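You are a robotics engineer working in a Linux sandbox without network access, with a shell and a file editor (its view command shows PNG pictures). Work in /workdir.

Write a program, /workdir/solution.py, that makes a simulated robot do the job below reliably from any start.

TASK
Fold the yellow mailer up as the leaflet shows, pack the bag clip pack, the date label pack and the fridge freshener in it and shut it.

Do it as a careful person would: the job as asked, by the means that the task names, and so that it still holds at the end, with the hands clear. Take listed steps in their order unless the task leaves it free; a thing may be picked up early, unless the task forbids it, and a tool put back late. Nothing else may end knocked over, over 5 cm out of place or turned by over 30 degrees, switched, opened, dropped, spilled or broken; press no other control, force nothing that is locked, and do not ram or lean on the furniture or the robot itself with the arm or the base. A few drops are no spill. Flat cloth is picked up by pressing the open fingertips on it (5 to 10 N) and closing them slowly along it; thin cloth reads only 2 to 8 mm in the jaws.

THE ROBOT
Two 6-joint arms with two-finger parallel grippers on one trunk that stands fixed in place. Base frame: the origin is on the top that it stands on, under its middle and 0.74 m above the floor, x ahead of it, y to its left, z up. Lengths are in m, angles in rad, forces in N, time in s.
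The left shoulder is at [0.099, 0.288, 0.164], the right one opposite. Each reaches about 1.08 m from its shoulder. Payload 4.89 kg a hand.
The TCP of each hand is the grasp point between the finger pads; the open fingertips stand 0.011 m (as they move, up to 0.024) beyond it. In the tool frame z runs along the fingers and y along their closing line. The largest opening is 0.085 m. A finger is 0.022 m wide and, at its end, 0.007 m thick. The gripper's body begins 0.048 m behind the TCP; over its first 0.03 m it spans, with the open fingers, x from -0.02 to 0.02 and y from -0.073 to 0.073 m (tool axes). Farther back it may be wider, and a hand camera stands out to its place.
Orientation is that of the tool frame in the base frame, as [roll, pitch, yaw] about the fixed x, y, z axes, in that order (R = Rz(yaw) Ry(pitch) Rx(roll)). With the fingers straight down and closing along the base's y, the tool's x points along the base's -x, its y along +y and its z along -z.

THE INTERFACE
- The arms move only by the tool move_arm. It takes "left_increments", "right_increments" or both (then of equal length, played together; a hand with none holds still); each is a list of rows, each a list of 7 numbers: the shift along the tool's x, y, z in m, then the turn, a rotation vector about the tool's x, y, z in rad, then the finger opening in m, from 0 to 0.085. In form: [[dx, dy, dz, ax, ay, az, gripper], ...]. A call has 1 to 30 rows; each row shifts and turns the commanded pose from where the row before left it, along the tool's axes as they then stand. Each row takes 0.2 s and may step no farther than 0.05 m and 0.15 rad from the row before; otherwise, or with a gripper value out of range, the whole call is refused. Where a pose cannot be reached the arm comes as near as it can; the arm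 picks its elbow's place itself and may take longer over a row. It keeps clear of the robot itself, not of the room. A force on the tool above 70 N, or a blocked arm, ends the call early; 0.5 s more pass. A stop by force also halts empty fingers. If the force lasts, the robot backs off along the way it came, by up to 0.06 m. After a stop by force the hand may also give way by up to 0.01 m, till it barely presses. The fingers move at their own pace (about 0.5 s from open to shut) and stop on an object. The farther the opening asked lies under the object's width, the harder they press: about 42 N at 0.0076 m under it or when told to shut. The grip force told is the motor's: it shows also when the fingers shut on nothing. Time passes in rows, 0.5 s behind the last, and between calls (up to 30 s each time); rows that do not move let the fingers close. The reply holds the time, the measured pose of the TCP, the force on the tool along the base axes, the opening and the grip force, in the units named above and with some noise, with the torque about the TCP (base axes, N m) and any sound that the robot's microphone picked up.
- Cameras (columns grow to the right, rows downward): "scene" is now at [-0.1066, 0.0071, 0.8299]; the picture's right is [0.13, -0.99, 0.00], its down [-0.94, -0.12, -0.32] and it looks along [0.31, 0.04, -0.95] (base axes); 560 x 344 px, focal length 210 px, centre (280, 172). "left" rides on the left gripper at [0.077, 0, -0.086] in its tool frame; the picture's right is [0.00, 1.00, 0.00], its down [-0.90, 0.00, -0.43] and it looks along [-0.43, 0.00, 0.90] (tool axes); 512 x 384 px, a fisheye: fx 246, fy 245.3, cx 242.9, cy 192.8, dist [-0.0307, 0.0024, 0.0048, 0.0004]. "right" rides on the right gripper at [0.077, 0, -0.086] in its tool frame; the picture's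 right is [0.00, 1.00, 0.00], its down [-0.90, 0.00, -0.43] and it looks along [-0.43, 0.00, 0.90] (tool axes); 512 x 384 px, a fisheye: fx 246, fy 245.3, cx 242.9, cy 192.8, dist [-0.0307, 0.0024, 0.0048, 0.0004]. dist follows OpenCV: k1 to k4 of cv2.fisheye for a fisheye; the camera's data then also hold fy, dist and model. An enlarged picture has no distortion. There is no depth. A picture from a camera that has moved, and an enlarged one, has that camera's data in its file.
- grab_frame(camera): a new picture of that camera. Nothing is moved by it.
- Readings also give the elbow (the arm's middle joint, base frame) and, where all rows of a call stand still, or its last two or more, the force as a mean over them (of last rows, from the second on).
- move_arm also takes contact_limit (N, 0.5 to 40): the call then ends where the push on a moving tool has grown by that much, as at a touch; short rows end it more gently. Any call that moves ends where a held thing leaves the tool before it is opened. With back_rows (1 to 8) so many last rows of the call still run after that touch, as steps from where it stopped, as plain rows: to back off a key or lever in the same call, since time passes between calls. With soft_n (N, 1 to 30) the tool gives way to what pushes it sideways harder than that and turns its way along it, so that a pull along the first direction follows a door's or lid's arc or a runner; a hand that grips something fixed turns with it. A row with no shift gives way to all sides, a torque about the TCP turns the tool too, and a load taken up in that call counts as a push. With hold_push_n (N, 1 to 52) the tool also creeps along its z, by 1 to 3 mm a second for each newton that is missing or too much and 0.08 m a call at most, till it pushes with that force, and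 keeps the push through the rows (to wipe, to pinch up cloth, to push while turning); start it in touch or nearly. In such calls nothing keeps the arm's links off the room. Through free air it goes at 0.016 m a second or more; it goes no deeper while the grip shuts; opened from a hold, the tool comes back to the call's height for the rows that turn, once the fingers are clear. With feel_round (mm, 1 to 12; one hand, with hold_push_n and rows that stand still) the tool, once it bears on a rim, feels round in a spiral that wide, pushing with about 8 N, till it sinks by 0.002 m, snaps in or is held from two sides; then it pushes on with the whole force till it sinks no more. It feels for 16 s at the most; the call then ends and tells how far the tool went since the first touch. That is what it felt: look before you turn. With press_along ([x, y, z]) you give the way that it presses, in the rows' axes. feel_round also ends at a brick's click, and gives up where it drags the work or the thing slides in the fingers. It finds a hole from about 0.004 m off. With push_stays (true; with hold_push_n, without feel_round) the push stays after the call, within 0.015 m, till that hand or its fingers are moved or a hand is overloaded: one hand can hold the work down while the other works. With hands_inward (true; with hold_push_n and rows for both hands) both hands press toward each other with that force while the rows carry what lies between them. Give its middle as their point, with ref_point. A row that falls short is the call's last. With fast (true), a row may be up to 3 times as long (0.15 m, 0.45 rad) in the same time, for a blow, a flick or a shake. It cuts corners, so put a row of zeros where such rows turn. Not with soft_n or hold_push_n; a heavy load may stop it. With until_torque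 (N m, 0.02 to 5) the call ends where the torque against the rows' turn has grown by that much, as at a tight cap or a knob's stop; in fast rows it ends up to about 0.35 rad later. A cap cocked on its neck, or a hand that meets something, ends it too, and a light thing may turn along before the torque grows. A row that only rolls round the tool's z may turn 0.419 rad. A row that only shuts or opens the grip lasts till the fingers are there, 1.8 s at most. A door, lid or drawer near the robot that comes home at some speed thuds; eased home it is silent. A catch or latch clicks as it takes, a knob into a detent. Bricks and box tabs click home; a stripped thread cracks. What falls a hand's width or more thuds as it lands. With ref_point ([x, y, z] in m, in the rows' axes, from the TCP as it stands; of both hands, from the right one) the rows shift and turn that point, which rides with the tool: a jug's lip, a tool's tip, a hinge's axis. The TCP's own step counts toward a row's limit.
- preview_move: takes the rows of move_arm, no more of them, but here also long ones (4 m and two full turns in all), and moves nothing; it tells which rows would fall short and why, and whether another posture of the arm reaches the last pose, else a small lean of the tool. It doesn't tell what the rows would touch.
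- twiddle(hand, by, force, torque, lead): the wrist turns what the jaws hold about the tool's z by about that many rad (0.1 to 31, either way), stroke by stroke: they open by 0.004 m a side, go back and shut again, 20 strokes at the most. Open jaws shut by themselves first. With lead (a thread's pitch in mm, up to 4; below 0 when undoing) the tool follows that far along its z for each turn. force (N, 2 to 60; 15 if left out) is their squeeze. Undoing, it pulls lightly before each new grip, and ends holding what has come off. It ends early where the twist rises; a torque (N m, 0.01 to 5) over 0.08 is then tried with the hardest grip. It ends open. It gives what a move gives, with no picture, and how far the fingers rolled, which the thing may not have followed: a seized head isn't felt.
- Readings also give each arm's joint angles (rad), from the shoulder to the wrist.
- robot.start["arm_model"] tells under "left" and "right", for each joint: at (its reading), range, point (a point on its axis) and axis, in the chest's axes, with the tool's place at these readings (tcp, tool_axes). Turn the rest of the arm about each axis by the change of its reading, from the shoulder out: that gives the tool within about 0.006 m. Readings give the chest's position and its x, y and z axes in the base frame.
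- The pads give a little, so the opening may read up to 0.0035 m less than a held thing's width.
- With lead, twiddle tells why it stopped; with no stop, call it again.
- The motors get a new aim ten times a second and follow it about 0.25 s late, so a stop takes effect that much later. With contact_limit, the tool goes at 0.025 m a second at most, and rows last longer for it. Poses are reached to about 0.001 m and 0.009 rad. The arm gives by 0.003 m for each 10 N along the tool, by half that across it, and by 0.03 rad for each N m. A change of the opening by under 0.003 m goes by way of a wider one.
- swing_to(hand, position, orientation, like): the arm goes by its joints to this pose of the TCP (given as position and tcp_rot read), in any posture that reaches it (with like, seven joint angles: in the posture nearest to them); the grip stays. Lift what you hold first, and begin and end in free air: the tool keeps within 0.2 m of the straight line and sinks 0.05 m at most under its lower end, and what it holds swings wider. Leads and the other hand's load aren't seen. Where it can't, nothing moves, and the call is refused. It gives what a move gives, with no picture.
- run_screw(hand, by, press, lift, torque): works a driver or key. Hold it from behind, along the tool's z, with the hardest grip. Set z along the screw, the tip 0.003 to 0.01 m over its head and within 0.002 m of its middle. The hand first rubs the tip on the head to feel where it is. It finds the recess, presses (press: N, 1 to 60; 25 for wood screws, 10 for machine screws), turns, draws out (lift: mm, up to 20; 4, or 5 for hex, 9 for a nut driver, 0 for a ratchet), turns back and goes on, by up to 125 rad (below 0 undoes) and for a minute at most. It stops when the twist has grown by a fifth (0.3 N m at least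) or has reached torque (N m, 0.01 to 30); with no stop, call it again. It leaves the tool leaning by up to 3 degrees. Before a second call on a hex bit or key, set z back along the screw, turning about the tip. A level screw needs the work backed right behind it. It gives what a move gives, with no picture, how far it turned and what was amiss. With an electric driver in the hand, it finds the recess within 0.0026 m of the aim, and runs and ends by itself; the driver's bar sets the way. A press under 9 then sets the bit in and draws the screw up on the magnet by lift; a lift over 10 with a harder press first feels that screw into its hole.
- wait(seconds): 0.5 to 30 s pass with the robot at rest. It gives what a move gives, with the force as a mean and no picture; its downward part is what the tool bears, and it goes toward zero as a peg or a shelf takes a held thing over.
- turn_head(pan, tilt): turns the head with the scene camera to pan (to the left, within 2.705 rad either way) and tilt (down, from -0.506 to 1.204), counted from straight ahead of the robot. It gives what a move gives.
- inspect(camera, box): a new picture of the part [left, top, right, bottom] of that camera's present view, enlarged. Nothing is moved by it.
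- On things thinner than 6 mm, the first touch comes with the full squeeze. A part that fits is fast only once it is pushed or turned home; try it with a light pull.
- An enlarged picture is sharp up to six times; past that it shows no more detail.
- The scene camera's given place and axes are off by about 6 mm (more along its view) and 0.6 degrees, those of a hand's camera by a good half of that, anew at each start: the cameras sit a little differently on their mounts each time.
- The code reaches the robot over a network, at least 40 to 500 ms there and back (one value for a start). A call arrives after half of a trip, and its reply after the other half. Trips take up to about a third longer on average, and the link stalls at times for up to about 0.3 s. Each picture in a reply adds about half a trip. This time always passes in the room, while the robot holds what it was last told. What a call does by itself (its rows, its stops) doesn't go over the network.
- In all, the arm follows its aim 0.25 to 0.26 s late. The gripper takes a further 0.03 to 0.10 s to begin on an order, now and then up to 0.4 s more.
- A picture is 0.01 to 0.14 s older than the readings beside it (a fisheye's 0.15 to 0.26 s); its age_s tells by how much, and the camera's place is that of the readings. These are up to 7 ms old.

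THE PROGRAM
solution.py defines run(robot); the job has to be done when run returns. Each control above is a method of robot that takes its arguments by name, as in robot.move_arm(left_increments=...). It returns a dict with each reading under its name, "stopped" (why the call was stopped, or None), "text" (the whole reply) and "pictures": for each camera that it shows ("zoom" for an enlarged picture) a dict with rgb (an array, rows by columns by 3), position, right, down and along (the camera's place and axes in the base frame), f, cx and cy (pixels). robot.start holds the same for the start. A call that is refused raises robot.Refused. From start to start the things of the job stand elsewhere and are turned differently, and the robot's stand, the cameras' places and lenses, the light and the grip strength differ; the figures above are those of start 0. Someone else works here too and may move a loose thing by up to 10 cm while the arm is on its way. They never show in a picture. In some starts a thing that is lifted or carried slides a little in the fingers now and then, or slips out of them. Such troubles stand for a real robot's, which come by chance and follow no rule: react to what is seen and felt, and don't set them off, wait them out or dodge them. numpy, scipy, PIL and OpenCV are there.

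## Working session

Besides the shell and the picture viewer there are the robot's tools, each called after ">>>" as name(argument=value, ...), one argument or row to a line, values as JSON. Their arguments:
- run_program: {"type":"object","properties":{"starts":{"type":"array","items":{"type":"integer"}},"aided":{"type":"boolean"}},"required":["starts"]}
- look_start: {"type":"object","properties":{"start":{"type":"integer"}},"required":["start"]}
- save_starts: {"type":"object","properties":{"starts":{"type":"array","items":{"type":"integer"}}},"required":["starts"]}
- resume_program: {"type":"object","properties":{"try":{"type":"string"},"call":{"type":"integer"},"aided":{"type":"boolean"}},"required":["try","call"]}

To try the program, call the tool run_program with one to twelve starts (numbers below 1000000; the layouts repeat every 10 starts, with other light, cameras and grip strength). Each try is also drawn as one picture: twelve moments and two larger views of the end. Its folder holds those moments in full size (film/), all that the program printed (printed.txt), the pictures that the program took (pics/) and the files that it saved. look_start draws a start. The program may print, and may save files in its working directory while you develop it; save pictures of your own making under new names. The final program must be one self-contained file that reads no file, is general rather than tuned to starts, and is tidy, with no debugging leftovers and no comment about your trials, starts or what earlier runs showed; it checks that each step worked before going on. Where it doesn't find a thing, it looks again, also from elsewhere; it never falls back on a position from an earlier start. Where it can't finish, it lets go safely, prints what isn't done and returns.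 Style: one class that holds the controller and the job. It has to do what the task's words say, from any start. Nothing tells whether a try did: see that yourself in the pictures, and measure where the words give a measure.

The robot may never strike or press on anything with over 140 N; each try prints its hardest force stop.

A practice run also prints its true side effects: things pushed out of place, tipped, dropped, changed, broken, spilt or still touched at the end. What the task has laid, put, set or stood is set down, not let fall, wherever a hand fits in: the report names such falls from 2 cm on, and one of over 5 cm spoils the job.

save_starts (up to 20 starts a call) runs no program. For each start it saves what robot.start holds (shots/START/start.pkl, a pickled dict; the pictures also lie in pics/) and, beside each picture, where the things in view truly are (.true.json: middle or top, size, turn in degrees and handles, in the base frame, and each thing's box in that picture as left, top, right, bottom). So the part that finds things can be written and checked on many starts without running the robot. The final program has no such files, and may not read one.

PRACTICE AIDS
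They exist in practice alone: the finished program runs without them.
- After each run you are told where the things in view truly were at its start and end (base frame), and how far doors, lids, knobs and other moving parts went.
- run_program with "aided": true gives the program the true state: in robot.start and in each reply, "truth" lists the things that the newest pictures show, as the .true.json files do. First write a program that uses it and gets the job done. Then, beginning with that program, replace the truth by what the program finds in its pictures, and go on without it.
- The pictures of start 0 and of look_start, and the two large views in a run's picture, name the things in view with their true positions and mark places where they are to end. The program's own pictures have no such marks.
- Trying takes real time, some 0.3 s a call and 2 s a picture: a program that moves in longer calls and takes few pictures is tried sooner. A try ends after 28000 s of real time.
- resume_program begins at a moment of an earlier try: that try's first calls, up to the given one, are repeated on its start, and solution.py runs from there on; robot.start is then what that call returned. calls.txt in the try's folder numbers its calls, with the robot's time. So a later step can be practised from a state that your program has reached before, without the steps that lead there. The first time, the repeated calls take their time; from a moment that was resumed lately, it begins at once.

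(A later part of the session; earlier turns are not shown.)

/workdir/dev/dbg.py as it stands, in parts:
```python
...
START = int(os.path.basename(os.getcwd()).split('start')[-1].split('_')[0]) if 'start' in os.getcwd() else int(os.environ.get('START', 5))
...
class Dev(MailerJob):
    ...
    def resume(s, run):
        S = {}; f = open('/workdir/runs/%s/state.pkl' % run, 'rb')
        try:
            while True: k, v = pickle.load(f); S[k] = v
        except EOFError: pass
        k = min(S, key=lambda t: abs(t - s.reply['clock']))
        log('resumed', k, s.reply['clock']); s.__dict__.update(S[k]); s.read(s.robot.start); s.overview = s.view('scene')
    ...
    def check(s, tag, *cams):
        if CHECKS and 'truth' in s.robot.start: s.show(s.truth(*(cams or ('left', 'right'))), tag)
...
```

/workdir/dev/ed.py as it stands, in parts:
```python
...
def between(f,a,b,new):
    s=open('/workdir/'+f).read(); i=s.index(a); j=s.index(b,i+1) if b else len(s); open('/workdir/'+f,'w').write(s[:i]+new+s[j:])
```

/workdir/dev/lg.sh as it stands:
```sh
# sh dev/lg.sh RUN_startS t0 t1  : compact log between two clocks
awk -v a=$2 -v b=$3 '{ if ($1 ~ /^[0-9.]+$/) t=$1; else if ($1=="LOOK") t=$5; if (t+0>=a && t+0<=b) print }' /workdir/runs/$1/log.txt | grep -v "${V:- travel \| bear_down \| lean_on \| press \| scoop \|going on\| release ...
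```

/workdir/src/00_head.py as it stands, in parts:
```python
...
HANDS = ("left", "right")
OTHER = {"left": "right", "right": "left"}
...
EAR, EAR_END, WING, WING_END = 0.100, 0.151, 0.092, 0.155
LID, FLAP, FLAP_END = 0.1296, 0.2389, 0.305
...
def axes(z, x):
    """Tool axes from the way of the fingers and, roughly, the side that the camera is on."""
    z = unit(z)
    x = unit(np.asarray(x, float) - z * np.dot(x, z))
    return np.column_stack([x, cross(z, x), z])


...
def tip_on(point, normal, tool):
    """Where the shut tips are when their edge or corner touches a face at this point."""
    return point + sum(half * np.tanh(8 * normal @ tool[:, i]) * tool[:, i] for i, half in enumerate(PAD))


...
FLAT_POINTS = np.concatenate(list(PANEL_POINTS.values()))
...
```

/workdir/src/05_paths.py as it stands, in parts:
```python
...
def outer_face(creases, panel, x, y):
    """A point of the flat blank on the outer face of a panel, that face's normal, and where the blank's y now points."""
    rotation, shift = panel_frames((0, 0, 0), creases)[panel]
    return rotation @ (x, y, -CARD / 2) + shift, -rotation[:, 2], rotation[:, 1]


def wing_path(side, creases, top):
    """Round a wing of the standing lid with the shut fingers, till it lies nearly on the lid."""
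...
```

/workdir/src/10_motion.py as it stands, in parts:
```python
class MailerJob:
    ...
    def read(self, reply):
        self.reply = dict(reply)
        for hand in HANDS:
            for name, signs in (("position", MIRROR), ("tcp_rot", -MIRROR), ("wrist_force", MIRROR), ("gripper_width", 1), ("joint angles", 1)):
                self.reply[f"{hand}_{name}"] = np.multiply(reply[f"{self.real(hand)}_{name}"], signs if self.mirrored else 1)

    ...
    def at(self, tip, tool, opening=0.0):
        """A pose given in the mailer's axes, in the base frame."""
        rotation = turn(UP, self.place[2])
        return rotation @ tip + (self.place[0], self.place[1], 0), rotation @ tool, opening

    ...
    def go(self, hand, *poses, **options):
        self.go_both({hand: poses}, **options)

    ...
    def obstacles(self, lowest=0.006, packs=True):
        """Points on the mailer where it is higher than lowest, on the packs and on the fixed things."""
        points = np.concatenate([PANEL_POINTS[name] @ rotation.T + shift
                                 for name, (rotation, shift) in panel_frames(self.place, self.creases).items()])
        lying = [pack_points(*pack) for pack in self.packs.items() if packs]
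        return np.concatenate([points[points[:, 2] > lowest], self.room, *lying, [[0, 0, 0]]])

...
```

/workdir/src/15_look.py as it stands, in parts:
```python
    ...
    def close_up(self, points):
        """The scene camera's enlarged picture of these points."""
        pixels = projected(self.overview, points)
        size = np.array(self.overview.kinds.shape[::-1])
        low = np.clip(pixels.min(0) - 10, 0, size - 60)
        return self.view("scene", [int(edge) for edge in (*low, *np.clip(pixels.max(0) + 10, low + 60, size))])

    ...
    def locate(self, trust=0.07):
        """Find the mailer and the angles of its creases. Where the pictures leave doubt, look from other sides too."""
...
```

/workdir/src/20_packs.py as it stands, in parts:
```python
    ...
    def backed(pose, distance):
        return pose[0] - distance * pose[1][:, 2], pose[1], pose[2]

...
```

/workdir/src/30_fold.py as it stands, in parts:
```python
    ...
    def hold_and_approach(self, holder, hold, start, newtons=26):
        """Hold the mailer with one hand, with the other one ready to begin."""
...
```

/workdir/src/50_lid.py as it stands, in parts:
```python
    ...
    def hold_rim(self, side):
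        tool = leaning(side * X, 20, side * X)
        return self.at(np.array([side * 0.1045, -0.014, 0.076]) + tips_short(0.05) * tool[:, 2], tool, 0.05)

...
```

```bash
cd /workdir && grep MARK runs/066_start25/log.txt | tail -5;  t=$(grep "MARK 9" runs/066_start25/log.txt | awk '{print int($NF)}'); V=" bear_down \|going on" sh dev/lg.sh 066_start25 $((t-2)) $((t+75))
```

```text
#### MARK 5 side_wall (-1,) clock 528.7
#### MARK 6 pack_in ('date label pack',) clock 683.0
#### MARK 7 pack_in ('fridge freshener',) clock 735.1
#### MARK 8 pack_in ('bag clip pack',) clock 772.0
#### MARK 9 shut () clock 819.5
817.2 set_down r [0 6 37] e [-0 1.3 8.5] F [0 1 1] w44.3/36N 9 (right hand): the force on the tool changed
818.2 set_down r [0 6 37] e [-0 -0.1 -0.1] F [-1 -1 -1] w57.1 
819.5 set_down r [1 5 112] e [0.5 -0.4 0.2] F [-1 1 0] w57.1 
#### MARK 9 shut () clock 819.5
LK42 locate 819.5 pics 3 share 0.78 err [2.1 0.7 0 ] lid-5 Ltop-3 flap+4
 M[1 -2 2.]/-90.0/t0 lid=-14 back=83 Rtop=78 front=89 Ltop=79 Rinn=101 Linn=100 Rbe=90 Rout=90
826.2 travel r [122 145 151] e [0.6 -0 -0.8] F [-1 1 0] w0.0 
830.5 travel l [-103 -14 104] e [0.8 -0.2 0.5] F [0 -1 0] w50.0 
LK43 confirm 830.5 pics 3 share 0.75 err [2.1 0.7 0 ] Ltop-3 flap+4 lid-5
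832.9 press l [-104 -13 72] e [-0.2 0.8 3.4] F [1 0 9] w50.0 
840.2 fold_wing r [54 73 134] e [-0.7 -0.2 0.3] F [-1 0 0] w0.0 H[2 -2 14] 
 TRUTH wing M[6 -14 2.]/-97.0/t0 Ltop=79 Lout=90 Linn=100 Lfe=90 lid=-4 Lbe=90 Lwin=-10 Rwin=2 back=91 front=89
842.9 fold_wing r [143 78 185] e [0.9 -0.3 -0.2] F [0 0 0] w0.0 H[1 -3 14] 
849.9 travel r [42 43 240] e [-0.6 0.2 0 ] F [0 0 0] w70.5 H[0 -4 13] 
854.1 travel r [61 0 240] e [0.5 -0.1 0.4] F [0 0 0] w70.5 H[0 -2 12] 
860.2 travel r [-1 60 240] e [-0.6 0.3 -0 ] F [0 0 0] w70.5 H[0 -4 12] 
LK44 locate 860.2 pics 6 share 0.42 Rwin~2.3 err [-0.8 0.6 -0.2] Ltop-3 Lwin+14 Rwin+93 lid-17
 M[0 1 2.]/-99.0/t0 Ltop=79 Lout=90 Linn=100 Lfe=90 Lbe=90 Lwin=-10 front=89 lid=-4 back=91
863.5 release l [-108 -14 71] e [-0.1 -0.3 -0.4] F [0 0 0] w56.3 
864.3 release l [-109 -14 102] e [-0.9 0.2 0.9] F [0 -1 0] w56.3 
869.3 travel r [104 -14 104] e [0.4 -0 0.6] F [1 1 2] w51.7 
874.7 travel l [-121 138 153] e [0.3 -0 -1.5] F [0 0 0] w0.0 H[-1 1 2] 
LK45 confirm 874.7 pics 3 share 0.16 err [-28.8 105.6 6.8] lid-95 Rtop-8 Rwin+119 Rfe-5 Rinn+9 Ltop-4
877.8 press r [103 -13 76] e [-0.3 1.4 7.9] F [4 0 22] w51.7/6N 
884.4 fold_wing l [-54 66 135] e [0.5 0 0.7] F [0 0 0] w0.0 H[3 0 23] 
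 TRUTH wing M[98 35 2.]/-106.0/t0 flap=6 lid=88 front=89 Lwin=-38 Rtop=87 Ltop=81 Rfe=90 Rwin=-33 Rinn=92 Rout=90 back=91
887.0 fold_wing l [-142 70 185] e [0 0.1 -0.4] F [1 0 1] w0.0 H[2 0 23] 
893.9 travel l [-43 43 240] e [-0.2 0.2 -0.1] F [0 1 0] w70.1 H[2 1 22] 
```

```bash
cd /workdir && t=$(grep "MARK 9" runs/066_start26/log.txt | awk '{print int($NF)}'); V=" bear_down \|going on" sh dev/lg.sh 066_start26 $((t-2)) $((t+60))
```

```text
846.1 set_down r [0 5 37] e [0.8 0.4 8.3] F [1 -1 2] w44.5/20N 10 (right hand): the force on the tool change
847.1 set_down r [0 5 37] e [0 0 0.] F [0 0 1] w57.6 
848.5 set_down r [1 6 110] e [1.1 0.6 -1.4] F [0 -1 0] w57.6 
#### MARK 9 shut () clock 848.5
LK53 locate 848.5 pics 3 share 0.78 err [0.6 1.4 0.1] lid-4 Rtop+5 flap+3 Rinn+4
 M[1 -1 2.]/-90.0/t0 lid=-14 back=83 front=90 Rtop=79 Ltop=80 Rinn=100 Linn=100 Rbe=90 Rout=90 Lbe=90
855.0 travel r [121 145 152] e [-0.2 -0.7 0.8] F [0 -1 1] w0.0 
859.2 travel l [-103 -14 103] e [0.8 -0 0.1] F [0 -1 0] w50.5 
LK54 confirm 859.2 pics 3 share 0.75 err [0.6 1.4 0.1] flap+3 lid-4 Rtop+5
861.6 press l [-104 -14 71] e [-0.9 -0.4 2.8] F [0 -2 8] w51.2 
871.2 fold_wing r [54 75 133] e [-0.4 1 -0.6] F [0 0 0] w0.0 H[0 -4 14] 
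871.2 fold_wing r [54 75 133] e [-0.4 1 -0.6] F [0 0 0] w0.0 H[0 -4 14] 
 TRUTH wing M[7 -18 2.]/-100.0/t0 Ltop=80 Lout=90 Linn=100 Lfe=90 lid=-6 Lbe=90 Lwin=-8 back=91 front=90
873.9 fold_wing r [144 80 187] e [2.3 0.9 1.3] F [0 -1 1] w0.0 H[-1 -3 14] 
881.2 travel r [40 41 239] e [-2 -1.6 -0.8] F [0 1 0] w70.0 H[-1 -3 13] 
885.5 travel r [61 0 239] e [0.6 -0.2 -0.7] F [0 1 0] w70.0 H[1 -3 12] 
891.5 travel r [1 61 241] e [0.6 1.2 1.1] F [1 0 2] w70.3 H[0 -3 12] 
LK55 locate 891.5 pics 6 share 0.44 Rwin~0.7 err [-0.7 1.1 0.8] Lwin+12 Rwin+81 lid-14 Rtop+4 Rinn+3
 M[1 1 2.]/-101.0/t0 Ltop=80 Lout=90 Linn=100 Lfe=90 Lbe=90 Lwin=-8 front=90 lid=-6 back=91 Rtop=79 Rinn=100 Rout=90
 note RETRY a wing of the lid does not stay in [shut, fold_wing, expect]
895.1 release l [-110 -17 70] e [-0.4 -0.8 0.6] F [1 0 0] w57.8 H[1 0 3] 
896.0 release l [-111 -16 101] e [-0.5 0.9 0.6] F [-1 0 1] w57.8 
897.1 draw_back l [-124 -18 138] e [0.3 -0.4 -0.3] F [0 -1 0] w57.8 H[1 1 2] 
901.2 travel l [-43 -42 169] e [-0.7 0.5 -0.8] F [-1 1 0] w70.5 H[0 0 3] 
LK56 locate 901.2 pics 4 share 0.55 err [1.4 1 -0.3] Lwin+13 lid-16 Rwin+81 Rtop+4 Rinn+3 Rfe-6
 M[1 -1 2.]/-100.0/t0 Lwin=-8 Ltop=80 Lout=90 Linn=100 lid=-7 front=90 back=91 Rtop=79 Rinn=100 Rout=90 Rfe=90 Lfe=90
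905.7 travel l [-42 -43 169] e [0.6 -0.8 -0.8] F [0 1 -1] w70.5 H[1 1 3] 
LK57 locate 905.7 pics 4 share 0.53 err [2.1 1.6 -0.3] flap+3 lid-16 Lwin+14 Rtop+4 Rwin+88
 M[2 -2 2.]/-100.0/t0 lid=-7 Ltop=80 Lwin=-8 front=90 Lfe=90 Linn=100 Lout=90 back=91 Rtop=79
```

```bash
cd /workdir && for s in 20 23 22; do echo == $s; t=$(grep "MARK 9" runs/066_start$s/log.txt | awk '{print int($NF)}'); W=135 V=" bear_down \|going on\| travel \| release \|draw_back" sh dev/lg.sh 066_start$s $((t-0)) $((t+150)) | head -24; done
```

```text
== 20
1150.5 set_down l [-1 4 113] e [-1.1 -0.3 -0 ] F [0 0 0] w57.1 
#### MARK 9 shut () clock 1150.5
LK56 locate 1150.5 pics 3 share 0.65 err [2.2 0.7 0.3] lid-5 back+3 Rtop-6 flap+3 Rinn-6
 M[1 -2 2.]/-90.0/t0 lid=-16 back=83 Ltop=79 front=89 Rtop=76 Linn=100 Rinn=103 Lbe=90 Lout=90
LK57 confirm 1164.8 pics 3 share 0.66 err [2.2 0.7 0.3] flap+3 lid-5 back+3
1168.9 press l [-103 -15 72] e [0.3 -0.7 3.5] F [-2 -1 8] w50.9 
1177.2 fold_wing r [57 74 133] e [2 -0.6 -0.5] F [1 -2 0] w0.0 H[-4 0 16] 
 TRUTH wing M[1 -3 2.]/-90.0/t0 Ltop=79 Rwin=171 Lout=90 Linn=100 Lfe=90 lid=-22 Lbe=90 Rtop=76 Rbe=90
1180.6 fold_wing r [144 81 185] e [2.1 -0.3 -0.3] F [1 1 0] w0.0 H[-4 0 17] 
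LK58 locate 1180.6 pics 3 share 0.65 Rwin~0.4 err [1.1 -0.4 0.4] Rtop-6
 M[-0 -1 2.]/-90.0/t0 Ltop=79 Lout=90 Linn=100 Lfe=90 Lbe=90 Rwin=92 front=89 back=83 lid=-17 Rtop=76
LK59 confirm 1197.1 pics 3 share 0.66 err [1.1 -0.4 0.4] Rtop-6 Rinn-6 Rfe-7
1202.2 press r [104 -13 71] e [0.1 0.9 3.2] F [0 -3 12] w50.1/3N 
1213.2 fold_wing l [-55 76 132] e [0 -0.4 -0.9] F [1 0 0] w0.3 H[0 -3 14] 
1213.2 fold_wing l [-55 76 132] e [0 -0.4 -0.9] F [1 0 0] w0.3 H[0 -3 14] 
 TRUTH wing M[-7 -18 2.]/-80.0/t0 Rtop=76 lid=-10 Rout=90 Rinn=103 Rfe=90 Rbe=90 Rwin=91 back=90 front=89
1216.5 fold_wing l [-142 83 184] e [-0.3 0.2 -0.7] F [0 1 0] w0.3 H[1 -4 13] 
LK60 locate 1236.7 pics 6 share 0.34 Lwin~1.0 err [25.1 -12.4 -15.6] Rtop-6 Rinn-7 Rfe-7 Lwin+89 back-6 lid-3
 M[-13 -25 2.]/-74.0/t0 Rtop=76 Rout=90 Rinn=103 Rfe=90 Rbe=90 Rwin=91 front=89 back=90 lid=-15 Ltop=79 Lbe=90 Linn=100
 note RETRY the mailer is not seen well enough [shut, fold_wing, locate, record, locate, expect]
LK61 locate 1241.3 pics 3 share 0.52 Lwin~1.0 err [-0.3 0.6 0.1] Rtop-6 Rinn-7 lid-6 Lwin+10
 M[1 0 2.]/-74.0/t0 Rtop=76 Rwin=91 Rout=90 Rinn=103 lid=-15 front=89 back=90 Ltop=79 Linn=100
LK62 locate 1269.3 pics 8 share 0.52 err [-0.2 0.4 0.2] Rtop-6 Rinn-7 lid-5 Lwin+7 Rfe-7
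 M[0 0 2.]/-74.0/t0 Rtop=76 Rwin=91 Rout=90 Rinn=103 lid=-16 front=89 back=90 Ltop=79 Linn=100 Lout=90 Rfe=90
== 23
843.2 set_down l [0 4 109] e [-0.4 0.8 -0.3] F [0 0 0] w57.0 
#### MARK 9 shut () clock 843.2
LK44 locate 843.2 pics 3 share 0.71 err [1.7 1.2 -0.3] lid-5 back+3 Rtop+3 flap+3
 M[1 -2 2.]/-90.0/t0 lid=-16 back=83 front=90 Ltop=81 Rtop=80 Linn=99 Rinn=100 Lbe=90 Lout=90 Rbe=90
LK45 confirm 856.1 pics 3 share 0.72 err [1.7 1.2 -0.3] flap+3 lid-5 back+3
859.3 press l [-103 -14 71] e [0.2 -0 3 ] F [-2 0 8] w50.8/2N 
870.0 fold_wing r [55 75 134] e [0.1 0.2 0.3] F [0 0 0] w0.0 H[-1 -4 15] 
870.0 fold_wing r [55 75 134] e [0.1 0.2 0.3] F [0 0 0] w0.0 H[-1 -4 15] 
 TRUTH wing M[6 -16 2.]/-98.0/t0 Ltop=80 Lout=90 Linn=99 Lfe=90 lid=-7 Lbe=90 Lwin=-2 back=91 front=90
873.1 fold_wing r [142 81 184] e [0.1 -1 -1 ] F [1 1 0] w0.0 H[-1 -4 16] 
LK46 locate 892.1 pics 6 share 0.41 Rwin~12.0 err [15.7 7.2 8.7] Rwin+89 flap+3 lid-14 back-5
 M[7 -16 2.]/-99.0/t0 Ltop=80 Lout=90 Linn=99 Lfe=90 Lbe=90 Lwin=-2 front=90 lid=-7 back=91
 note RETRY the mailer is not seen well enough [shut, fold_wing, locate, record, locate, expect]
LK47 locate 923.4 pics 8 share 0.43 Rwin~0.5 err [-0.3 0 -0.7] Lwin+20 lid-18 Rwin+22 Rtop+4 Rfe-6
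 M[-0 0 2.]/-98.0/t0 Lwin=-2 Ltop=80 Lout=90 Linn=99 Lfe=90 lid=-7 Lbe=90 front=89 back=91 Rtop=79 Rfe=90 Rinn=100 Rout=90 Rbe=90
LK48 locate 940.5 pics 6 share 0.53 err [0.3 0.1 -0.7] flap-34 lid-4 Rtop+4 Rfe-6
 M[0 -0 2.]/-98.0/t0 lid=-7 Rtop=79 Rinn=100 front=89 Rfe=90 Rout=90 Rbe=90 back=91 Ltop=80 Lwin=-2 Lfe=90 Linn=99 Lout=90 Lbe=90
LK49 confirm 953.9 pics 3 share 0.56 err [0.3 0.1 -0.7] lid-4 flap-34 Rtop+4
957.8 pinch_front l [-50 -56 44] e [0.2 0.1 -1.4] F [0 0 0] w35.0 
959.0 squeeze l [-49 -56 44] e [0.5 0.2 0.4] F [0 -1 1] w2.7/32N 
960.7 lead l [-50 -57 45] e [0.2 -0.6 0 ] F [0 1 -2] w2.7/32N 
961.9 unpinch l [-50 -57 45] e [0 0.2 0.1] F [0 0 -1] w34.9 
963.2 unpinch l [-50 -57 111] e [-0.5 -0.1 0.4] F [0 0 -1] w34.9 
LK50 locate 963.2 pics 3 share 0.57 err [3.2 0.5 -0.6] lid-4 Lwin+8 flap-30 Rtop+4
== 22
892.7 set_down r [2 5 111] e [1 0.9 -1.2] F [0 -1 0] w56.6 
#### MARK 9 shut () clock 892.7
LK50 locate 892.7 pics 3 share 0.68 err [2 0.7 0.1] lid-4 Rtop-15 flap+3 Rinn+6
 M[1 -2 2.]/-90.0/t0 lid=-16 back=84 Rtop=84 front=90 Ltop=80 Rinn=96 Linn=99 Rbe=90 Rout=90
LK51 confirm 904.1 pics 3 share 0.66 err [2 0.7 0.1] flap+3 lid-4
907.5 press l [-100 -14 72] e [3.2 0.1 3.9] F [-2 -3 12] w50.8/4N 
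915.0 fold_wing r [56 77 134] e [1.3 2 0 ] F [1 -1 1] w0.0 H[-1 -5 17] 
 TRUTH wing M[5 -12 2.]/-96.0/t0 Ltop=80 Lout=90 Linn=99 Lfe=90 lid=-6 Lbe=90 Lwin=-3 Rwin=2 front=90 back=91
920.5 fold_wing r [142 81 185] e [-0.3 -0.5 0.3] F [0 0 0] w0.0 H[1 -3 17] 
920.5 fold_wing r [142 81 185] e [-0.3 -0.5 0.3] F [0 0 0] w0.0 H[1 -3 17] 
LK52 locate 938.8 pics 6 share 0.51 Rwin~1.0 err [-1.3 1.2 0.3] Lwin+13 Rwin+17 lid-12 back-3
 M[1 1 2.]/-100.0/t0 Ltop=80 Lout=90 Linn=99 Lfe=90 Lbe=90 Lwin=-3 front=90 lid=-6 back=91
 note RETRY a wing of the lid does not stay in [shut, fold_wing, expect]
LK53 locate 972.9 pics 9 share 0.40 err [-8.3 -1.8 -4.7] Lwin+13 lid-18 back-3 Rwin+17 Rtop-14 Rfe-5 Rinn+5
 M[-3 8 2.]/-95.0/t0 Lwin=-3 Ltop=80 Linn=100 Lout=90 Lfe=90 Lbe=90 front=90 back=91 Rtop=84 Rfe=90 Rinn=96 Rout=90 Rbe=90
 note RETRY the mailer is not seen well enough [locate, record, locate, expect]
LK54 locate 1003.9 pics 9 share 0.31 err [-15.3 49.2 -1.7] flap+6 lid-40 Rtop-14 Rwin+17 Rfe-5 Rinn+5 back-3 Lwin+13
 M[46 23 3.]/-98.0/t1 flap=-5 lid=22 Rtop=84 front=90 Rfe=90 Rinn=96 Rout=90 Rbe=90 Ltop=80 back=91 Lwin=-3 Lfe=90 Linn=100 Lout=90 Lbe
 note RETRY the mailer is not seen well enough [locate, record, locate, expect]
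LK55 locate 1035.2 pics 9 share 0.31 err [49.7 14.2 79.3] flap+10 lid-44 Lwin+13 Ltop+3 Rwin+17 Rtop-14 back-3 Rinn+5 Rfe-5
 M[22 -47 2.]/-179.0/t0 flap=-8 lid=26 Lwin=-3 Ltop=80 Lfe=90 Linn=100 Lout=90 Rtop=83 Lbe=90 front=90 back=91 Rinn=96 Rout=90 Rfe=90
 note RETRY the mailer is not seen well enough [locate, record, locate, expect]
```

```bash
cd /workdir && cat dev/cn.sh dev/mk.sh; sh dev/cn.sh 066_start25 819.5; cat > dev/t1.py <<'E'


GUARD, CHECKS, UNTIL = False, True, 99
def main(j):
    j.resume('066_start25'); j.locate(); side = 1; hand = 'right'
    path = [j.at(*pose) for pose in wing_path(side, j.creases, 165)]
    j.hold_and_approach('left', j.hold_rim(-side), j.backed(path[0], 0.05), 18)
    for k in range(0, 20, 2):
        j.go(hand, *path[k:k + 2], step=0.014); j.check('w%d' % k, 'left', 'right', 'scene')
        if k in (4, 8, 12): j.close_up(j.obstacles(lowest=-1, packs=False)[:len(FLAT_POINTS)])
E
sh dev/mk.sh
```

```text
# call number of a clock in a run
grep " $2 s " /workdir/runs/$1*/calls.txt | head -1
cd /workdir && cat src/*.py dev/dbg.py dev/t1.py > solution.py && python3 -c "import ast;ast.parse(open('solution.py').read())"
483 819.5 s move_arm
```

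>>> resume_program(
  try="066_start25",
  call=483,
  aided=true,
)

```text
start 25: the program ran to its end; ended at 848 s after 55 calls; force stops 0; side effects: kit box left roll is still touched; picture: runs/067_start25/film.png
truly, at the start (base frame, m): yellow mailer middle [0.193, -0.019, 0.002], turned -72.0 degrees; bag clip pack middle [0.088, 0.272, 0.009], turned -177.0 degrees; yellow mailer inside top [0.197, -0.018, 0.003], turned -72.0 degrees; date label pack middle [0.251, 0.233, 0.008], turned -133.0 degrees; fridge freshener middle [0.109, -0.266, 0.009], turned -61.0 degrees; yellow mailer tuck flap middle [0.453, 0.063, 0.002], turned to -0.0 degrees (shut 90.0, open 0.0); yellow mailer left lid wing middle [0.333, 0.15, 0.002], turned to 0.0 degrees (shut 90.0, open 0.0); yellow mailer right lid wing middle [0.405, -0.077, 0.002], turned to 0.0 degrees (shut 90.0, open 0.0); yellow mailer lid middle [0.369, 0.037, 0.002], turned to -0.0 degrees (shut 90.0, open 0.0); mailer leaflet middle [0.427, -0.448, 0.133], turned -101.0 degrees; yellow mailer left back ear middle [0.243, 0.128, 0.002], turned to 0.0 degrees (shut 90.0, open 0.0); yellow mailer right back ear middle [0.318, -0.111, 0.002], turned to 0.0 degrees (shut 90.0, open 0.0); yellow mailer back wall middle [0.282, 0.009, 0.002], turned to -0.0 degrees (shut 90.0, open 0.0)
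truly, at the end (base frame, m): yellow mailer middle [0.218, -0.005, 0.002], turned -100.0 degrees; bag clip pack middle [0.225, -0.007, 0.045], turned 79.0 degrees; yellow mailer inside top [0.222, -0.005, 0.003], turned -100.0 degrees; date label pack middle [0.227, -0.005, 0.011], turned -10.0 degrees; fridge freshener middle [0.224, -0.005, 0.028], turned -10.0 degrees; yellow mailer left wall top middle [0.235, 0.094, 0.075], turned to 79.2 degrees (shut 90.0, open 0.0); yellow mailer left outer wall middle [0.235, 0.097, 0.038], turned to 89.7 degrees (shut 90.0, open 0.0); yellow mailer left inner wall middle [0.234, 0.09, 0.04], turned to 100.1 degrees (shut 90.0, open 0.0); yellow mailer left front ear middle [0.204, 0.099, 0.037], turned to 89.5 degrees (shut 90.0, open 0.0); yellow mailer right lid wing middle [0.254, -0.132, 0.129], turned to 1.5 degrees (shut 90.0, open 0.0); yellow mailer lid middle [0.275, -0.014, 0.129], turned to -3.8 degrees (shut 90.0, open 0.0); yellow mailer left lid wing middle [0.3, 0.102, 0.129], turned to -9.8 degrees (shut 90.0, open 0.0); yellow mailer tuck flap middle [0.279, -0.015, 0.217], turned to 0.8 degrees (shut 90.0, open 0.0); yellow mailer right wall top middle [0.201, -0.103, 0.075], turned to 77.9 degrees (shut 90.0, open 0.0); yellow mailer front wall middle [0.162, 0.005, 0.038], turned to 89.4 degrees (shut 90.0, open 0.0); yellow mailer back wall middle [0.273, -0.014, 0.038], turned to 91.0 degrees (shut 90.0, open 0.0)
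truly, parts that move: yellow mailer tuck flap turns from 90 (shut) to 0 (open) degrees: -0 at the start, -0 to 11.5 on the way, 0.8 at the end; yellow mailer left lid wing turns from 90 (shut) to 0 (open) degrees: 0 at the start, -21.7 to 0.2 on the way, -9.8 at the end; yellow mailer right lid wing turns from 90 (shut) to 0 (open) degrees: 0 at the start, -0.8 to 13.7 on the way, 1.5 at the end; yellow mailer lid turns from 90 (shut) to 0 (open) degrees: -0 at the start, -36.1 to 35.4 on the way, -3.8 at the end; yellow mailer left back ear turns from 90 (shut) to 0 (open) degrees: 0 at the start, -12.6 to 156.1 on the way, 89.5 at the end; yellow mailer right back ear turns from 90 (shut) to 0 (open) degrees: 0 at the start, -12.6 to 151.6 on the way, 89.5 at the end; yellow mailer back wall turns from 90 (shut) to 0 (open) degrees: -0 at the start, -0.1 to 143.7 on the way, 91 at the end; yellow mailer right inner wall turns from 90 (shut) to 0 (open) degrees: 0 at the start, 0 to 132.1 on the way, 101.4 at the end
```

```bash
cd /workdir && W=170 sh dev/lg.sh 067_start25 0 9999 | sed 's/[LR]top=[0-9]* //g; s/[LR]inn=[0-9]* //g; s/[LR]out=[0-9]* //g; s/[LR][fb]e=[0-9]* *//g'; ls runs/067_start25/pics/*zoom*png
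```

```text
resumed 819.5 819.5
LK1 locate 819.5 pics 3 share 0.79 err [2 0.8 -0 ] lid-5 Ltop-3 flap+4
 M[1 -2 2.]/-90.0/t0 lid=-14 back=83 front=89 Rout=90
LK2 confirm 831.1 pics 3 share 0.75 err [2 0.8 -0 ] Ltop-3 flap+4 lid-5
835.7 main r [130 106 117] e [-0 0.3 -1.2] F [0 0 0] w0.2 H[0 -1 17] 
 TRUTH w0 M[1 -2 2.]/-90.0/t0 Lwin=-10 lid=-14 front=89 back=83
836.9 main r [139 94 123] e [0.7 -0.4 -0 ] F [0 0 0] w0.2 H[-1 -1 17] 
 TRUTH w2 M[1 -2 2.]/-90.0/t0 Lwin=-10 front=89 lid=-14 back=83
838.1 main r [143 82 129] e [0.2 0.9 1.1] F [0 0 -1] w0.2 H[-1 -1 18] 
 TRUTH w4 M[1 -2 2.]/-90.0/t0 Rwin=8 Lwin=-10 front=89 back=83 lid=-8 Rout=90
839.6 main r [137 68 131] e [-0.4 0.2 -0.3] F [1 1 -1] w0.2 H[-2 -1 18] 
 TRUTH w6 M[1 -2 2.]/-90.0/t0 Rwin=12 Lwin=-10 front=89 lid=-4 back=86 Rout=90
840.8 main r [130 57 134] e [0.4 0.2 0.3] F [1 2 0] w0.2 H[-3 -2 17] 
 TRUTH w8 M[1 -3 3.]/-91.0/t1 Rwin=14 Lwin=-10 front=89 
842.2 main r [120 53 137] e [-0.4 0.2 0.3] F [1 1 -1] w0.2 H[-2 -3 17] 
 TRUTH w10 M[1 -3 2.]/-91.0/t1 Rwin=10 Lwin=-10 lid=3 front=89 Rinn=101
843.5 main r [111 45 143] e [-0 -0.6 -0 ] F [1 0 -1] w0.2 H[-1 -3 15] 
 TRUTH w12 M[4 -8 2.]/-94.0/t0 Rwin=4 Lwin=-10 lid=3 front=89 
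845.8 main r [101 35 148] e [-0.5 0.2 -0.4] F [-1 0 0] w0.2 H[0 0 4] 
845.8 main r [101 35 148] e [-0.5 0.2 -0.4] F [-1 0 0] w0.2 H[0 0 4] 
 TRUTH w14 M[6 -18 2.]/-99.0/t0 Rwin=2 Lwin=-10 lid=-2 front=89
847.0 main r [90 36 148] e [0.3 -0.4 0.2] F [0 1 0] w0.2 H[0 0 4] 
 TRUTH w16 M[7 -19 2.]/-100.0/t0 Rwin=2 Lwin=-10 lid=-2 front=89
848.2 main r [77 44 147] e [-1 1.1 0.1] F [0 -1 0] w0.2 H[-2 1 3] 
 TRUTH w18 M[7 -19 2.]/-100.0/t0 Rwin=2 lid=-4 Lwin=-10 front=89
runs/067_start25/pics/531_zoom.png
runs/067_start25/pics/536_zoom.png
runs/067_start25/pics/553_zoom.png
runs/067_start25/pics/562_zoom.png
runs/067_start25/pics/571_zoom.png
```

```bash
cd /workdir && cat > dev/e1.py <<'E'
exec(open('/workdir/dev/ed.py').read())
between('src/00_head.py' if 'def wing_path' in open('src/00_head.py').read() else 'src/05_paths.py', 'def wing_path', 'def flap_path', '''def wing_path(side, creases, top):
    """Round a wing of the standing lid till it lies nearly on the lid. The tips push it low down, so that the lid gives little."""
    path, behind = [], outer_face(creases, "lid", 0, LID)[1]
    for angle in np.linspace(-22, top, 26):
        radius, gives = np.interp(angle, (30, 100), (0.051, 0.044)), np.interp(angle, (0, 20, 50, 80, 110, 170), (0, 0.01, 0.016, 0.01, 0, -0.008))
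        point, normal, along = outer_face({**creases, ("wing", side): angle}, ("wing", side), side * (WING + radius), LID + 0.042)
        tool = axes(-along - np.interp(angle, (0, 60), (0.4, 0.55)) * normal, -Y)
        path.append((tip_on(point - gives * behind, normal, tool), tool))
    return path


''')
E
cat dev/ed.py; python3 dev/e1.py; sed -n '/^def wing_path/,/^def flap_path/p' src/05_paths.py | head -14
cat > dev/t1.py <<'E'


GUARD, CHECKS, UNTIL = False, True, 99
def main(j):
    j.resume('066_start%d' % START); j.locate()
    for side in (1, -1):
        hand = HANDS[side > 0]
        path = [j.at(*pose) for pose in wing_path(side, j.creases, 165)]
        j.hold_and_approach(OTHER[hand], j.hold_rim(-side), j.backed(path[0], 0.05), 30)
        for k in range(0, 26, 3):
            j.go(hand, *path[k:k + 3], step=0.014); j.check('w%d' % k, 'left', 'right', 'scene')
        j.go(hand, *path[-3:11:-2], j.backed(path[12], 0.06), step=0.02)
        j.loose = (("wing", side),); j.creases["wing", side] = 90; j.locate()
E
sh dev/mk.sh; for s in 20 22 23 26; do sh dev/cn.sh 066_start$s $(grep "MARK 9" runs/066_start$s/log.txt | awk '{print $NF}'); done
cat > dev/sq.sh <<'E'
# drop the locked creases from a log
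sed 's/[LR]top=[0-9]* *//g; s/[LR]inn=[0-9]* *//g; s/[LR]out=[0-9]* *//g; s/[LR][fb]e=[0-9]* *//g; s/front=[0-9]* *//'
E
```

```text
def sub(f,a,b,n=1):
    s=open('/workdir/'+f).read(); assert a in s,(f,a); open('/workdir/'+f,'w').write(s.replace(a,b) if n==0 else s.replace(a,b,n))
def between(f,a,b,new):
    s=open('/workdir/'+f).read(); i=s.index(a); j=s.index(b,i+1) if b else len(s); open('/workdir/'+f,'w').write(s[:i]+new+s[j:])
def wing_path(side, creases, top):
    """Round a wing of the standing lid till it lies nearly on the lid. The tips push it low down, so that the lid gives little."""
    path, behind = [], outer_face(creases, "lid", 0, LID)[1]
    for angle in np.linspace(-22, top, 26):
        radius, gives = np.interp(angle, (30, 100), (0.051, 0.044)), np.interp(angle, (0, 20, 50, 80, 110, 170), (0, 0.01, 0.016, 0.01, 0, -0.008))
        point, normal, along = outer_face({**creases, ("wing", side): angle}, ("wing", side), side * (WING + radius), LID + 0.042)
        tool = axes(-along - np.interp(angle, (0, 60), (0.4, 0.55)) * normal, -Y)
        path.append((tip_on(point - gives * behind, normal, tool), tool))
    return path


def flap_path(creases, camera):
584 1150.5 s move_arm
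514 892.7 s move_arm
451 843.2 s move_arm
510 848.5 s move_arm
```

>>> resume_program(
  try="066_start25",
  call=483,
  aided=true,
)

```text
start 25: the program ran to its end; ended at 887 s after 103 calls; force stops 0; side effects: kit box right roll is still touched; picture: runs/068_start25/film.png
truly, at the start (base frame, m): yellow mailer middle [0.193, -0.019, 0.002], turned -72.0 degrees; bag clip pack middle [0.088, 0.272, 0.009], turned -177.0 degrees; yellow mailer inside top [0.197, -0.018, 0.003], turned -72.0 degrees; date label pack middle [0.251, 0.233, 0.008], turned -133.0 degrees; fridge freshener middle [0.109, -0.266, 0.009], turned -61.0 degrees; yellow mailer tuck flap middle [0.453, 0.063, 0.002], turned to -0.0 degrees (shut 90.0, open 0.0); yellow mailer left lid wing middle [0.333, 0.15, 0.002], turned to 0.0 degrees (shut 90.0, open 0.0); yellow mailer right lid wing middle [0.405, -0.077, 0.002], turned to 0.0 degrees (shut 90.0, open 0.0); yellow mailer lid middle [0.369, 0.037, 0.002], turned to -0.0 degrees (shut 90.0, open 0.0); mailer leaflet middle [0.427, -0.448, 0.133], turned -101.0 degrees; yellow mailer left back ear middle [0.243, 0.128, 0.002], turned to 0.0 degrees (shut 90.0, open 0.0); yellow mailer right back ear middle [0.318, -0.111, 0.002], turned to 0.0 degrees (shut 90.0, open 0.0); yellow mailer back wall middle [0.282, 0.009, 0.002], turned to -0.0 degrees (shut 90.0, open 0.0)
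truly, at the end (base frame, m): yellow mailer middle [0.235, 0.0, 0.002], turned -90.0 degrees; bag clip pack middle [0.242, -0.001, 0.045], turned 89.0 degrees; date label pack middle [0.244, 0.001, 0.011], turned 0.0 degrees; fridge freshener middle [0.241, 0.001, 0.028], turned 0.0 degrees; yellow mailer right wall top middle [0.235, -0.099, 0.075], turned to 78.2 degrees (shut 90.0, open 0.0); yellow mailer right inner wall middle [0.235, -0.096, 0.04], turned to 101.1 degrees (shut 90.0, open 0.0); yellow mailer right outer wall middle [0.235, -0.103, 0.038], turned to 90.3 degrees (shut 90.0, open 0.0); yellow mailer right back ear middle [0.271, -0.1, 0.039], turned to 89.9 degrees (shut 90.0, open 0.0); yellow mailer left lid wing middle [0.296, 0.094, 0.135], turned to 86.8 degrees (shut 90.0, open 0.0); yellow mailer right lid wing middle [0.296, -0.093, 0.135], turned to 87.5 degrees (shut 90.0, open 0.0); yellow mailer front wall middle [0.178, 0.0, 0.038], turned to 89.3 degrees (shut 90.0, open 0.0); yellow mailer back wall middle [0.296, 0.0, 0.038], turned to 83.1 degrees (shut 90.0, open 0.0); yellow mailer left wall top middle [0.234, 0.1, 0.075], turned to 79.0 degrees (shut 90.0, open 0.0); yellow mailer lid middle [0.321, 0.001, 0.125], turned to -15.6 degrees (shut 90.0, open 0.0); yellow mailer tuck flap middle [0.354, 0.001, 0.206], turned to 0.8 degrees (shut 90.0, open 0.0); yellow mailer left back ear middle [0.27, 0.1, 0.039], turned to 89.5 degrees (shut 90.0, open 0.0)
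truly, parts that move: yellow mailer tuck flap turns from 90 (shut) to 0 (open) degrees: -0 at the start, -0 to 0.8 on the way, 0.8 at the end; yellow mailer left lid wing turns from 90 (shut) to 0 (open) degrees: 0 at the start, -9.6 to 169.3 on the way, 86.8 at the end; yellow mailer right lid wing turns from 90 (shut) to 0 (open) degrees: 0 at the start, -0.7 to 170.1 on the way, 87.5 at the end; yellow mailer lid turns from 90 (shut) to 0 (open) degrees: -0 at the start, -18.3 to -0 on the way, -15.6 at the end; yellow mailer left back ear turns from 90 (shut) to 0 (open) degrees: 0 at the start, 0 to 90.7 on the way, 89.5 at the end; yellow mailer right back ear turns from 90 (shut) to 0 (open) degrees: 0 at the start, 0 to 90.1 on the way, 89.9 at the end; yellow mailer back wall turns from 90 (shut) to 0 (open) degrees: -0 at the start, -0 to 83.2 on the way, 83.1 at the end; yellow mailer right wall top turns from 90 (shut) to 0 (open) degrees: 78.2 at the start, 78.2 to 78.2 on the way, 78.2 at the end
```

```bash
cd /workdir && W=220 sh dev/lg.sh 068_start25 0 9999 | sh dev/sq.sh
```

```text
resumed 819.5 819.5
LK1 locate 819.5 pics 3 share 0.77 err [1.8 1.1 -0.1] lid-5 Ltop-3 flap+4
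 M[1 -2 2.]/-90.0/t0 lid=-14 back=83 
LK2 confirm 830.5 pics 3 share 0.73 err [1.8 1.1 -0.1] Ltop-3 flap+4 lid-5
835.9 main r [137 93 101] e [0.1 -0.3 -0.7] F [1 1 -1] w0.0 H[-2 -2 27] 
 TRUTH w0 M[1 -1 2.]/-90.0/t0 Lwin=-10 lid=-14 
837.3 main r [148 68 112] e [0.2 0.6 -0 ] F [0 1 -1] w0.0 H[-1 -2 25] 
 TRUTH w3 M[1 -2 2.]/-90.0/t0 Rwin=15 Lwin=-10 back=83
838.7 main r [138 48 121] e [1.1 0.9 0.8] F [1 1 -1] w0.0 H[-3 -2 27] 
 TRUTH w6 M[1 -2 2.]/-90.0/t0 Rwin=38 Lwin=-10 
840.1 main r [120 37 126] e [-0.9 0.3 0.4] F [2 1 0] w0.0 H[-2 -2 26] 
 TRUTH w9 M[1 -2 2.]/-90.0/t0 Rwin=64 Lwin=-10 lid=-8
841.5 main r [106 23 133] e [-0.8 0 0.4] F [2 1 0] w0.0 H[-2 -2 27] 
 TRUTH w12 M[1 -2 2.]/-90.0/t0 Rwin=84 Lwin=-10 lid=-8
843.0 main r [89 26 129] e [-0.5 -0.3 0.4] F [2 0 1] w0.0 H[-1 -2 26] 
 TRUTH w15 M[1 -2 2.]/-90.0/t0 Rwin=106 Lwin=-10 lid=-11 
844.5 main r [72 36 125] e [-1.1 -0.2 0.7] F [0 -1 1] w0.0 H[-1 -3 26] 
 TRUTH w18 M[1 -2 2.]/-90.0/t0 Rwin=130 lid=-14 Lwin=-10 
846.0 main r [62 51 117] e [0.1 -0.2 -0.7] F [1 -1 0] w0.0 H[0 -2 26] 
 TRUTH w21 M[1 -2 2.]/-90.0/t0 Rwin=153 lid=-17 Lwin=-10 
847.2 main r [57 62 113] e [-0 -0.1 -0.2] F [0 -2 0] w0.0 H[0 -3 26] 
 TRUTH w24 M[1 -2 2.]/-90.0/t0 Rwin=170 lid=-18 Lwin=-10 back=83
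852.9 main r [143 64 171] e [0.3 -0.3 -0 ] F [-1 1 0] w0.0 H[-1 -1 24] 
852.9 main r [143 64 171] e [0.3 -0.3 -0 ] F [-1 1 0] w0.0 H[-1 -1 24] 
LK3 locate 852.9 pics 3 share 0.77 Rwin~0.4 err [1 -0.3 0.2] Ltop-3 lid-3
 M[-0 -1 2.]/-90.0/t0 Rwin=88 Lwin=-10 back=83 lid=-16
LK4 confirm 866.9 pics 3 share 0.74 err [1 -0.3 0.2] Rfe-5 lid-3
872.2 main l [-136 95 101] e [0.7 0.3 -0.9] F [0 0 0] w0.0 H[1 -4 30] 
 TRUTH w0 M[-0 0 2.]/-90.0/t0 Lwin=-8 Rwin=88 lid=-15 
873.6 main l [-149 71 112] e [-1.3 1.3 0.1] F [1 1 -1] w0.0 H[1 -4 28] 
 TRUTH w3 M[-0 -1 2.]/-90.0/t0 Lwin=15 Rwin=88 
875.0 main l [-136 48 121] e [0.5 -0.6 0.7] F [-1 1 -2] w0.0 H[2 -3 29] 
 TRUTH w6 M[-0 -1 2.]/-90.0/t0 Lwin=41 Rwin=88 
876.4 main l [-120 38 127] e [0.2 -0.6 1.1] F [-2 1 -1] w0.0 H[4 -4 28] 
 TRUTH w9 M[-0 -1 2.]/-90.0/t0 Lwin=62 Rwin=88 
877.8 main l [-107 24 134] e [0.4 -0.5 1.6] F [-1 0 -1] w0.0 H[3 -4 28] 
 TRUTH w12 M[-0 -1 2.]/-90.0/t0 Lwin=82 Rwin=88 
879.2 main l [-89 28 128] e [0.8 -0.9 -0.9] F [-1 1 1] w0.0 H[1 -3 28] 
 TRUTH w15 M[-0 -1 2.]/-90.0/t0 Lwin=104 Rwin=88 lid=-11 
880.6 main l [-74 40 124] e [-0.8 1 -0.2] F [-1 0 1] w0.0 H[0 -4 29] 
 TRUTH w18 M[-0 0 2.]/-90.0/t0 Lwin=127 Rwin=88 lid=-15 
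882.0 main l [-61 52 118] e [0.4 -0.6 0.7] F [0 -2 0] w0.0 H[1 -4 28] 
 TRUTH w21 M[-0 0 2.]/-90.0/t0 Lwin=152 lid=-17 Rwin=88 
883.3 main l [-56 63 113] e [0.3 -0.9 0.1] F [-1 -2 0] w0.0 H[0 -3 29] 
 TRUTH w24 M[-0 0 2.]/-90.0/t0 Lwin=169 lid=-18 Rwin=88 
886.1 main l [-142 66 171] e [0.1 -0.6 -0.2] F [1 -1 0] w0.0 H[0 -2 28] 
LK5 locate 886.1 pics 3 share 0.75 Lwin~0.4 err [0.3 0.1 0.4] Rfe-6 Ltop-3
 M[0 -0 2.]/-90.0/t0 Lwin=87 Rwin=88 back=83 lid=-16 
```

```bash
cd /workdir && W=200 V=" bear_down \|going on" sh dev/lg.sh 066_start21 0 260 | grep -v " travel " | head -40; echo; W=260 V=" bear_down \|going on" sh dev/lg.sh 066_start29 0 9999 | grep -A3 -B3 -m1 "out of reach"; grep PARK runs/066_start29/log.txt; grep "LOOK.*survey\|STROKE\|PARK" runs/066_start24/log.txt | cut -c1-250
```

```text
#### MARK 0 survey () clock 0.0
2.9 survey l [553 486 401] e [-0.1 0.3 1.4] F [0 0 1] w85.1 
2.9 survey r [520 -52 400] e [2.2 1.3 0.3] F [-1 0 -1] w85.1 
 leaflet (np.float64(1.8787545787545787), array([-0.07 , 0.4825, 76.3 ]))
14.2 survey l [98 -292 399] e [-2.6 -0.1 -1 ] F [0 1 0] w85.1 
14.2 survey r [-374 -551 401] e [-1 -1.7 0.9] F [0 0 0] w85.1 
 leaflet (np.float64(1.5029304029304031), array([-0.0635, -0.5205, 103.1 ]))
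 leaflet (np.float64(1.5553113553113556), array([-0.0602, -0.522 , 104.9 ]))
 spot 10 [(dat, array([0.261, 0.182, 5.7 ]), np.float64(2.6)), (fri, array([0.26, -0.45, 129.3 ]), np.float64(3.1)), (bag, array([0.134, 0.249, 138.75 ]), np.float64(4.4))]
LK1 locate 29.1 pics 3 share 0.91 err [-0.4 1.8 -0.4]
 M[-2 0 2.]/116.0/t0
#### MARK 1 lay_out () clock 29.1
PARK date label pack (left, (1, 0, 0), array([-0.125, 0.175, 0 ]))
PARK bag clip pack None
LK2 look_at_pack 61.1 pics 1 dat [-0.7 2.1 0.3]
63.3 take l [199 -197 25] e [0.8 -0.7 0.8] F [1 0 1] w72.1 
65.1 take l [197 -197 1] e [-0.2 -0.2 1.1] F [0 0 -1] w72.1 
66.4 take l [198 -197 1] e [0.1 0.1 0.1] F [0 0 -1] w49.2/23N 
68.1 take l [197 -196 45] e [-0.4 0.4 -0.9] F [0 0 1] w49.2/23N 
73.5 set_down l [356 154 22] e [-0.8 -0.5 0.4] F [1 0 0] w49.2/23N 
76.2 set_down l [356 155 1] e [-1.5 0.8 9.3] F [0 0 1] w49.2/23N 9 (right hand): the force on the tool changed by as much as was asked
77.5 set_down l [356 155 1] e [0.1 0.1 -0 ] F [1 0 0] w72.3 
78.9 set_down l [356 155 51] e [0.5 -0.3 -0.5] F [-1 0 -1] w72.3 
PARK bag clip pack None
LK3 look_at_pack 87.0 pics 1 bag [-0.3 -1 0.2]
89.5 press l [306 -109 21] e [-1.3 -0.7 1.8] F [4 0 15] w0.2 
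91.4 drag_pack l [303 -73 21] e [-2.3 -2.7 1.8] F [0 -5 13] w0.2 
92.4 release l [302 -74 22] e [-0.5 -0.8 -1.8] F [1 0 1] w0.2 
93.7 release l [302 -75 71] e [0.2 -1 -0.6] F [1 0 0] w0.2 
LK4 look_at_pack 93.7 pics 1 bag [0.2 -1 0.4]
PARK drag bag clip pack [0.1337 0.249 138.75 ] [0.1032 0.225 139.45 ]
PARK bag clip pack (left, (1, -30, 0), array([-0.2, 0.3, 90 ]))
LK5 look_at_pack 100.0 pics 1 bag [1.3 -2.1 2.3]
102.1 take l [292 -78 27] e [0.3 0.5 -0.3] F [0 1 0] w67.6 
103.8 take l [302 -73 6] e [-0.8 0.4 -0.4] F [1 0 1] w67.6 
105.1 take l [302 -73 6] e [-0.2 -0.1 0.2] F [-1 1 0] w44.3/23N 
106.8 take l [300 -74 51] e [-1.6 -1.2 -0 ] F [0 0 -1] w44.3/24N 
112.0 set_down l [502 167 27] e [-1.1 -0.2 -1.2] F [-1 0 -1] w44.3/23N 
114.6 set_down l [502 168 7] e [-1 0.8 7.9] F [0 0 1] w44.3/23N 9 (right hand): the force on the tool changed
115.9 set_down l [502 168 6] e [0 -0.1 -0.1] F [0 -1 1] w67.4 

940.6 travel l [-66 -294 194] e [-2.4 143.7 133.5] F [0 0 0] w67.1 , approached as far as the arm can: row 19 (row 19: the arm would meet the robots body; short by 0.027 m and 0.035 rad)
right joints allow a turn about the tools z of: [0.698, -0.524]
chest position: [-0.0001, 0.0001, 
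 note RETRY a move was stopped: out of reach [pack_in, take, travel, go, go_both]
LK54 locate 940.6 pics 3 share 0.65 err [0.8 0.1 -0.2] Ltop+4 Linn+3 Rfe-5 Rtop-6
 M[0 -1 2.]/-90.0/t0 front=90 Lfe=90 Ltop=81 Linn=98 Lout=90 Rfe=90 Rtop=77 Lbe=90 Rinn=102 Rout=90 Lwin=-3
943.8 travel l [-64 -293 195] e [-2.7 144.1 133.7] F [1 1 0] w67.1 , approached as far as the arm can: row 1 (row 1: the arm would meet the robots body; short by 0.02 m and 0.035 rad)
PARK date label pack None
PARK bag clip pack None
PARK drag date label pack [ 0.2103  0.336  60.9   ] [ 0.2785  0.237  58.4   ]
PARK date label pack ('left', (1, -15, 0), array([-0.15 ,  0.215,  0.   ]))
PARK bag clip pack None
PARK bag clip pack None
PARK drag bag clip pack [ 0.0744  0.2767 68.4   ] [ 0.0767  0.2123 69.3   ]
PARK bag clip pack ('left', (1, -15, 0), array([ -0.2  ,   0.065, 135.   ]))
PARK fridge freshener None
PARK drag fridge freshener [ 0.175 -0.36  93.75 ] [ 0.2784 -0.6144 91.75  ]
PARK date label pack None
PARK bag clip pack ('left', (1, -30, 0), array([-0.15 ,  0.225, 90.   ]))
PARK date label pack None
PARK drag date label pack [  0.1091   0.2394 137.7   ] [  0.1505   0.151  136.5   ]
PARK date label pack ('left', (1, -15, 0), array([ -0.2  ,   0.075, 135.   ]))
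```

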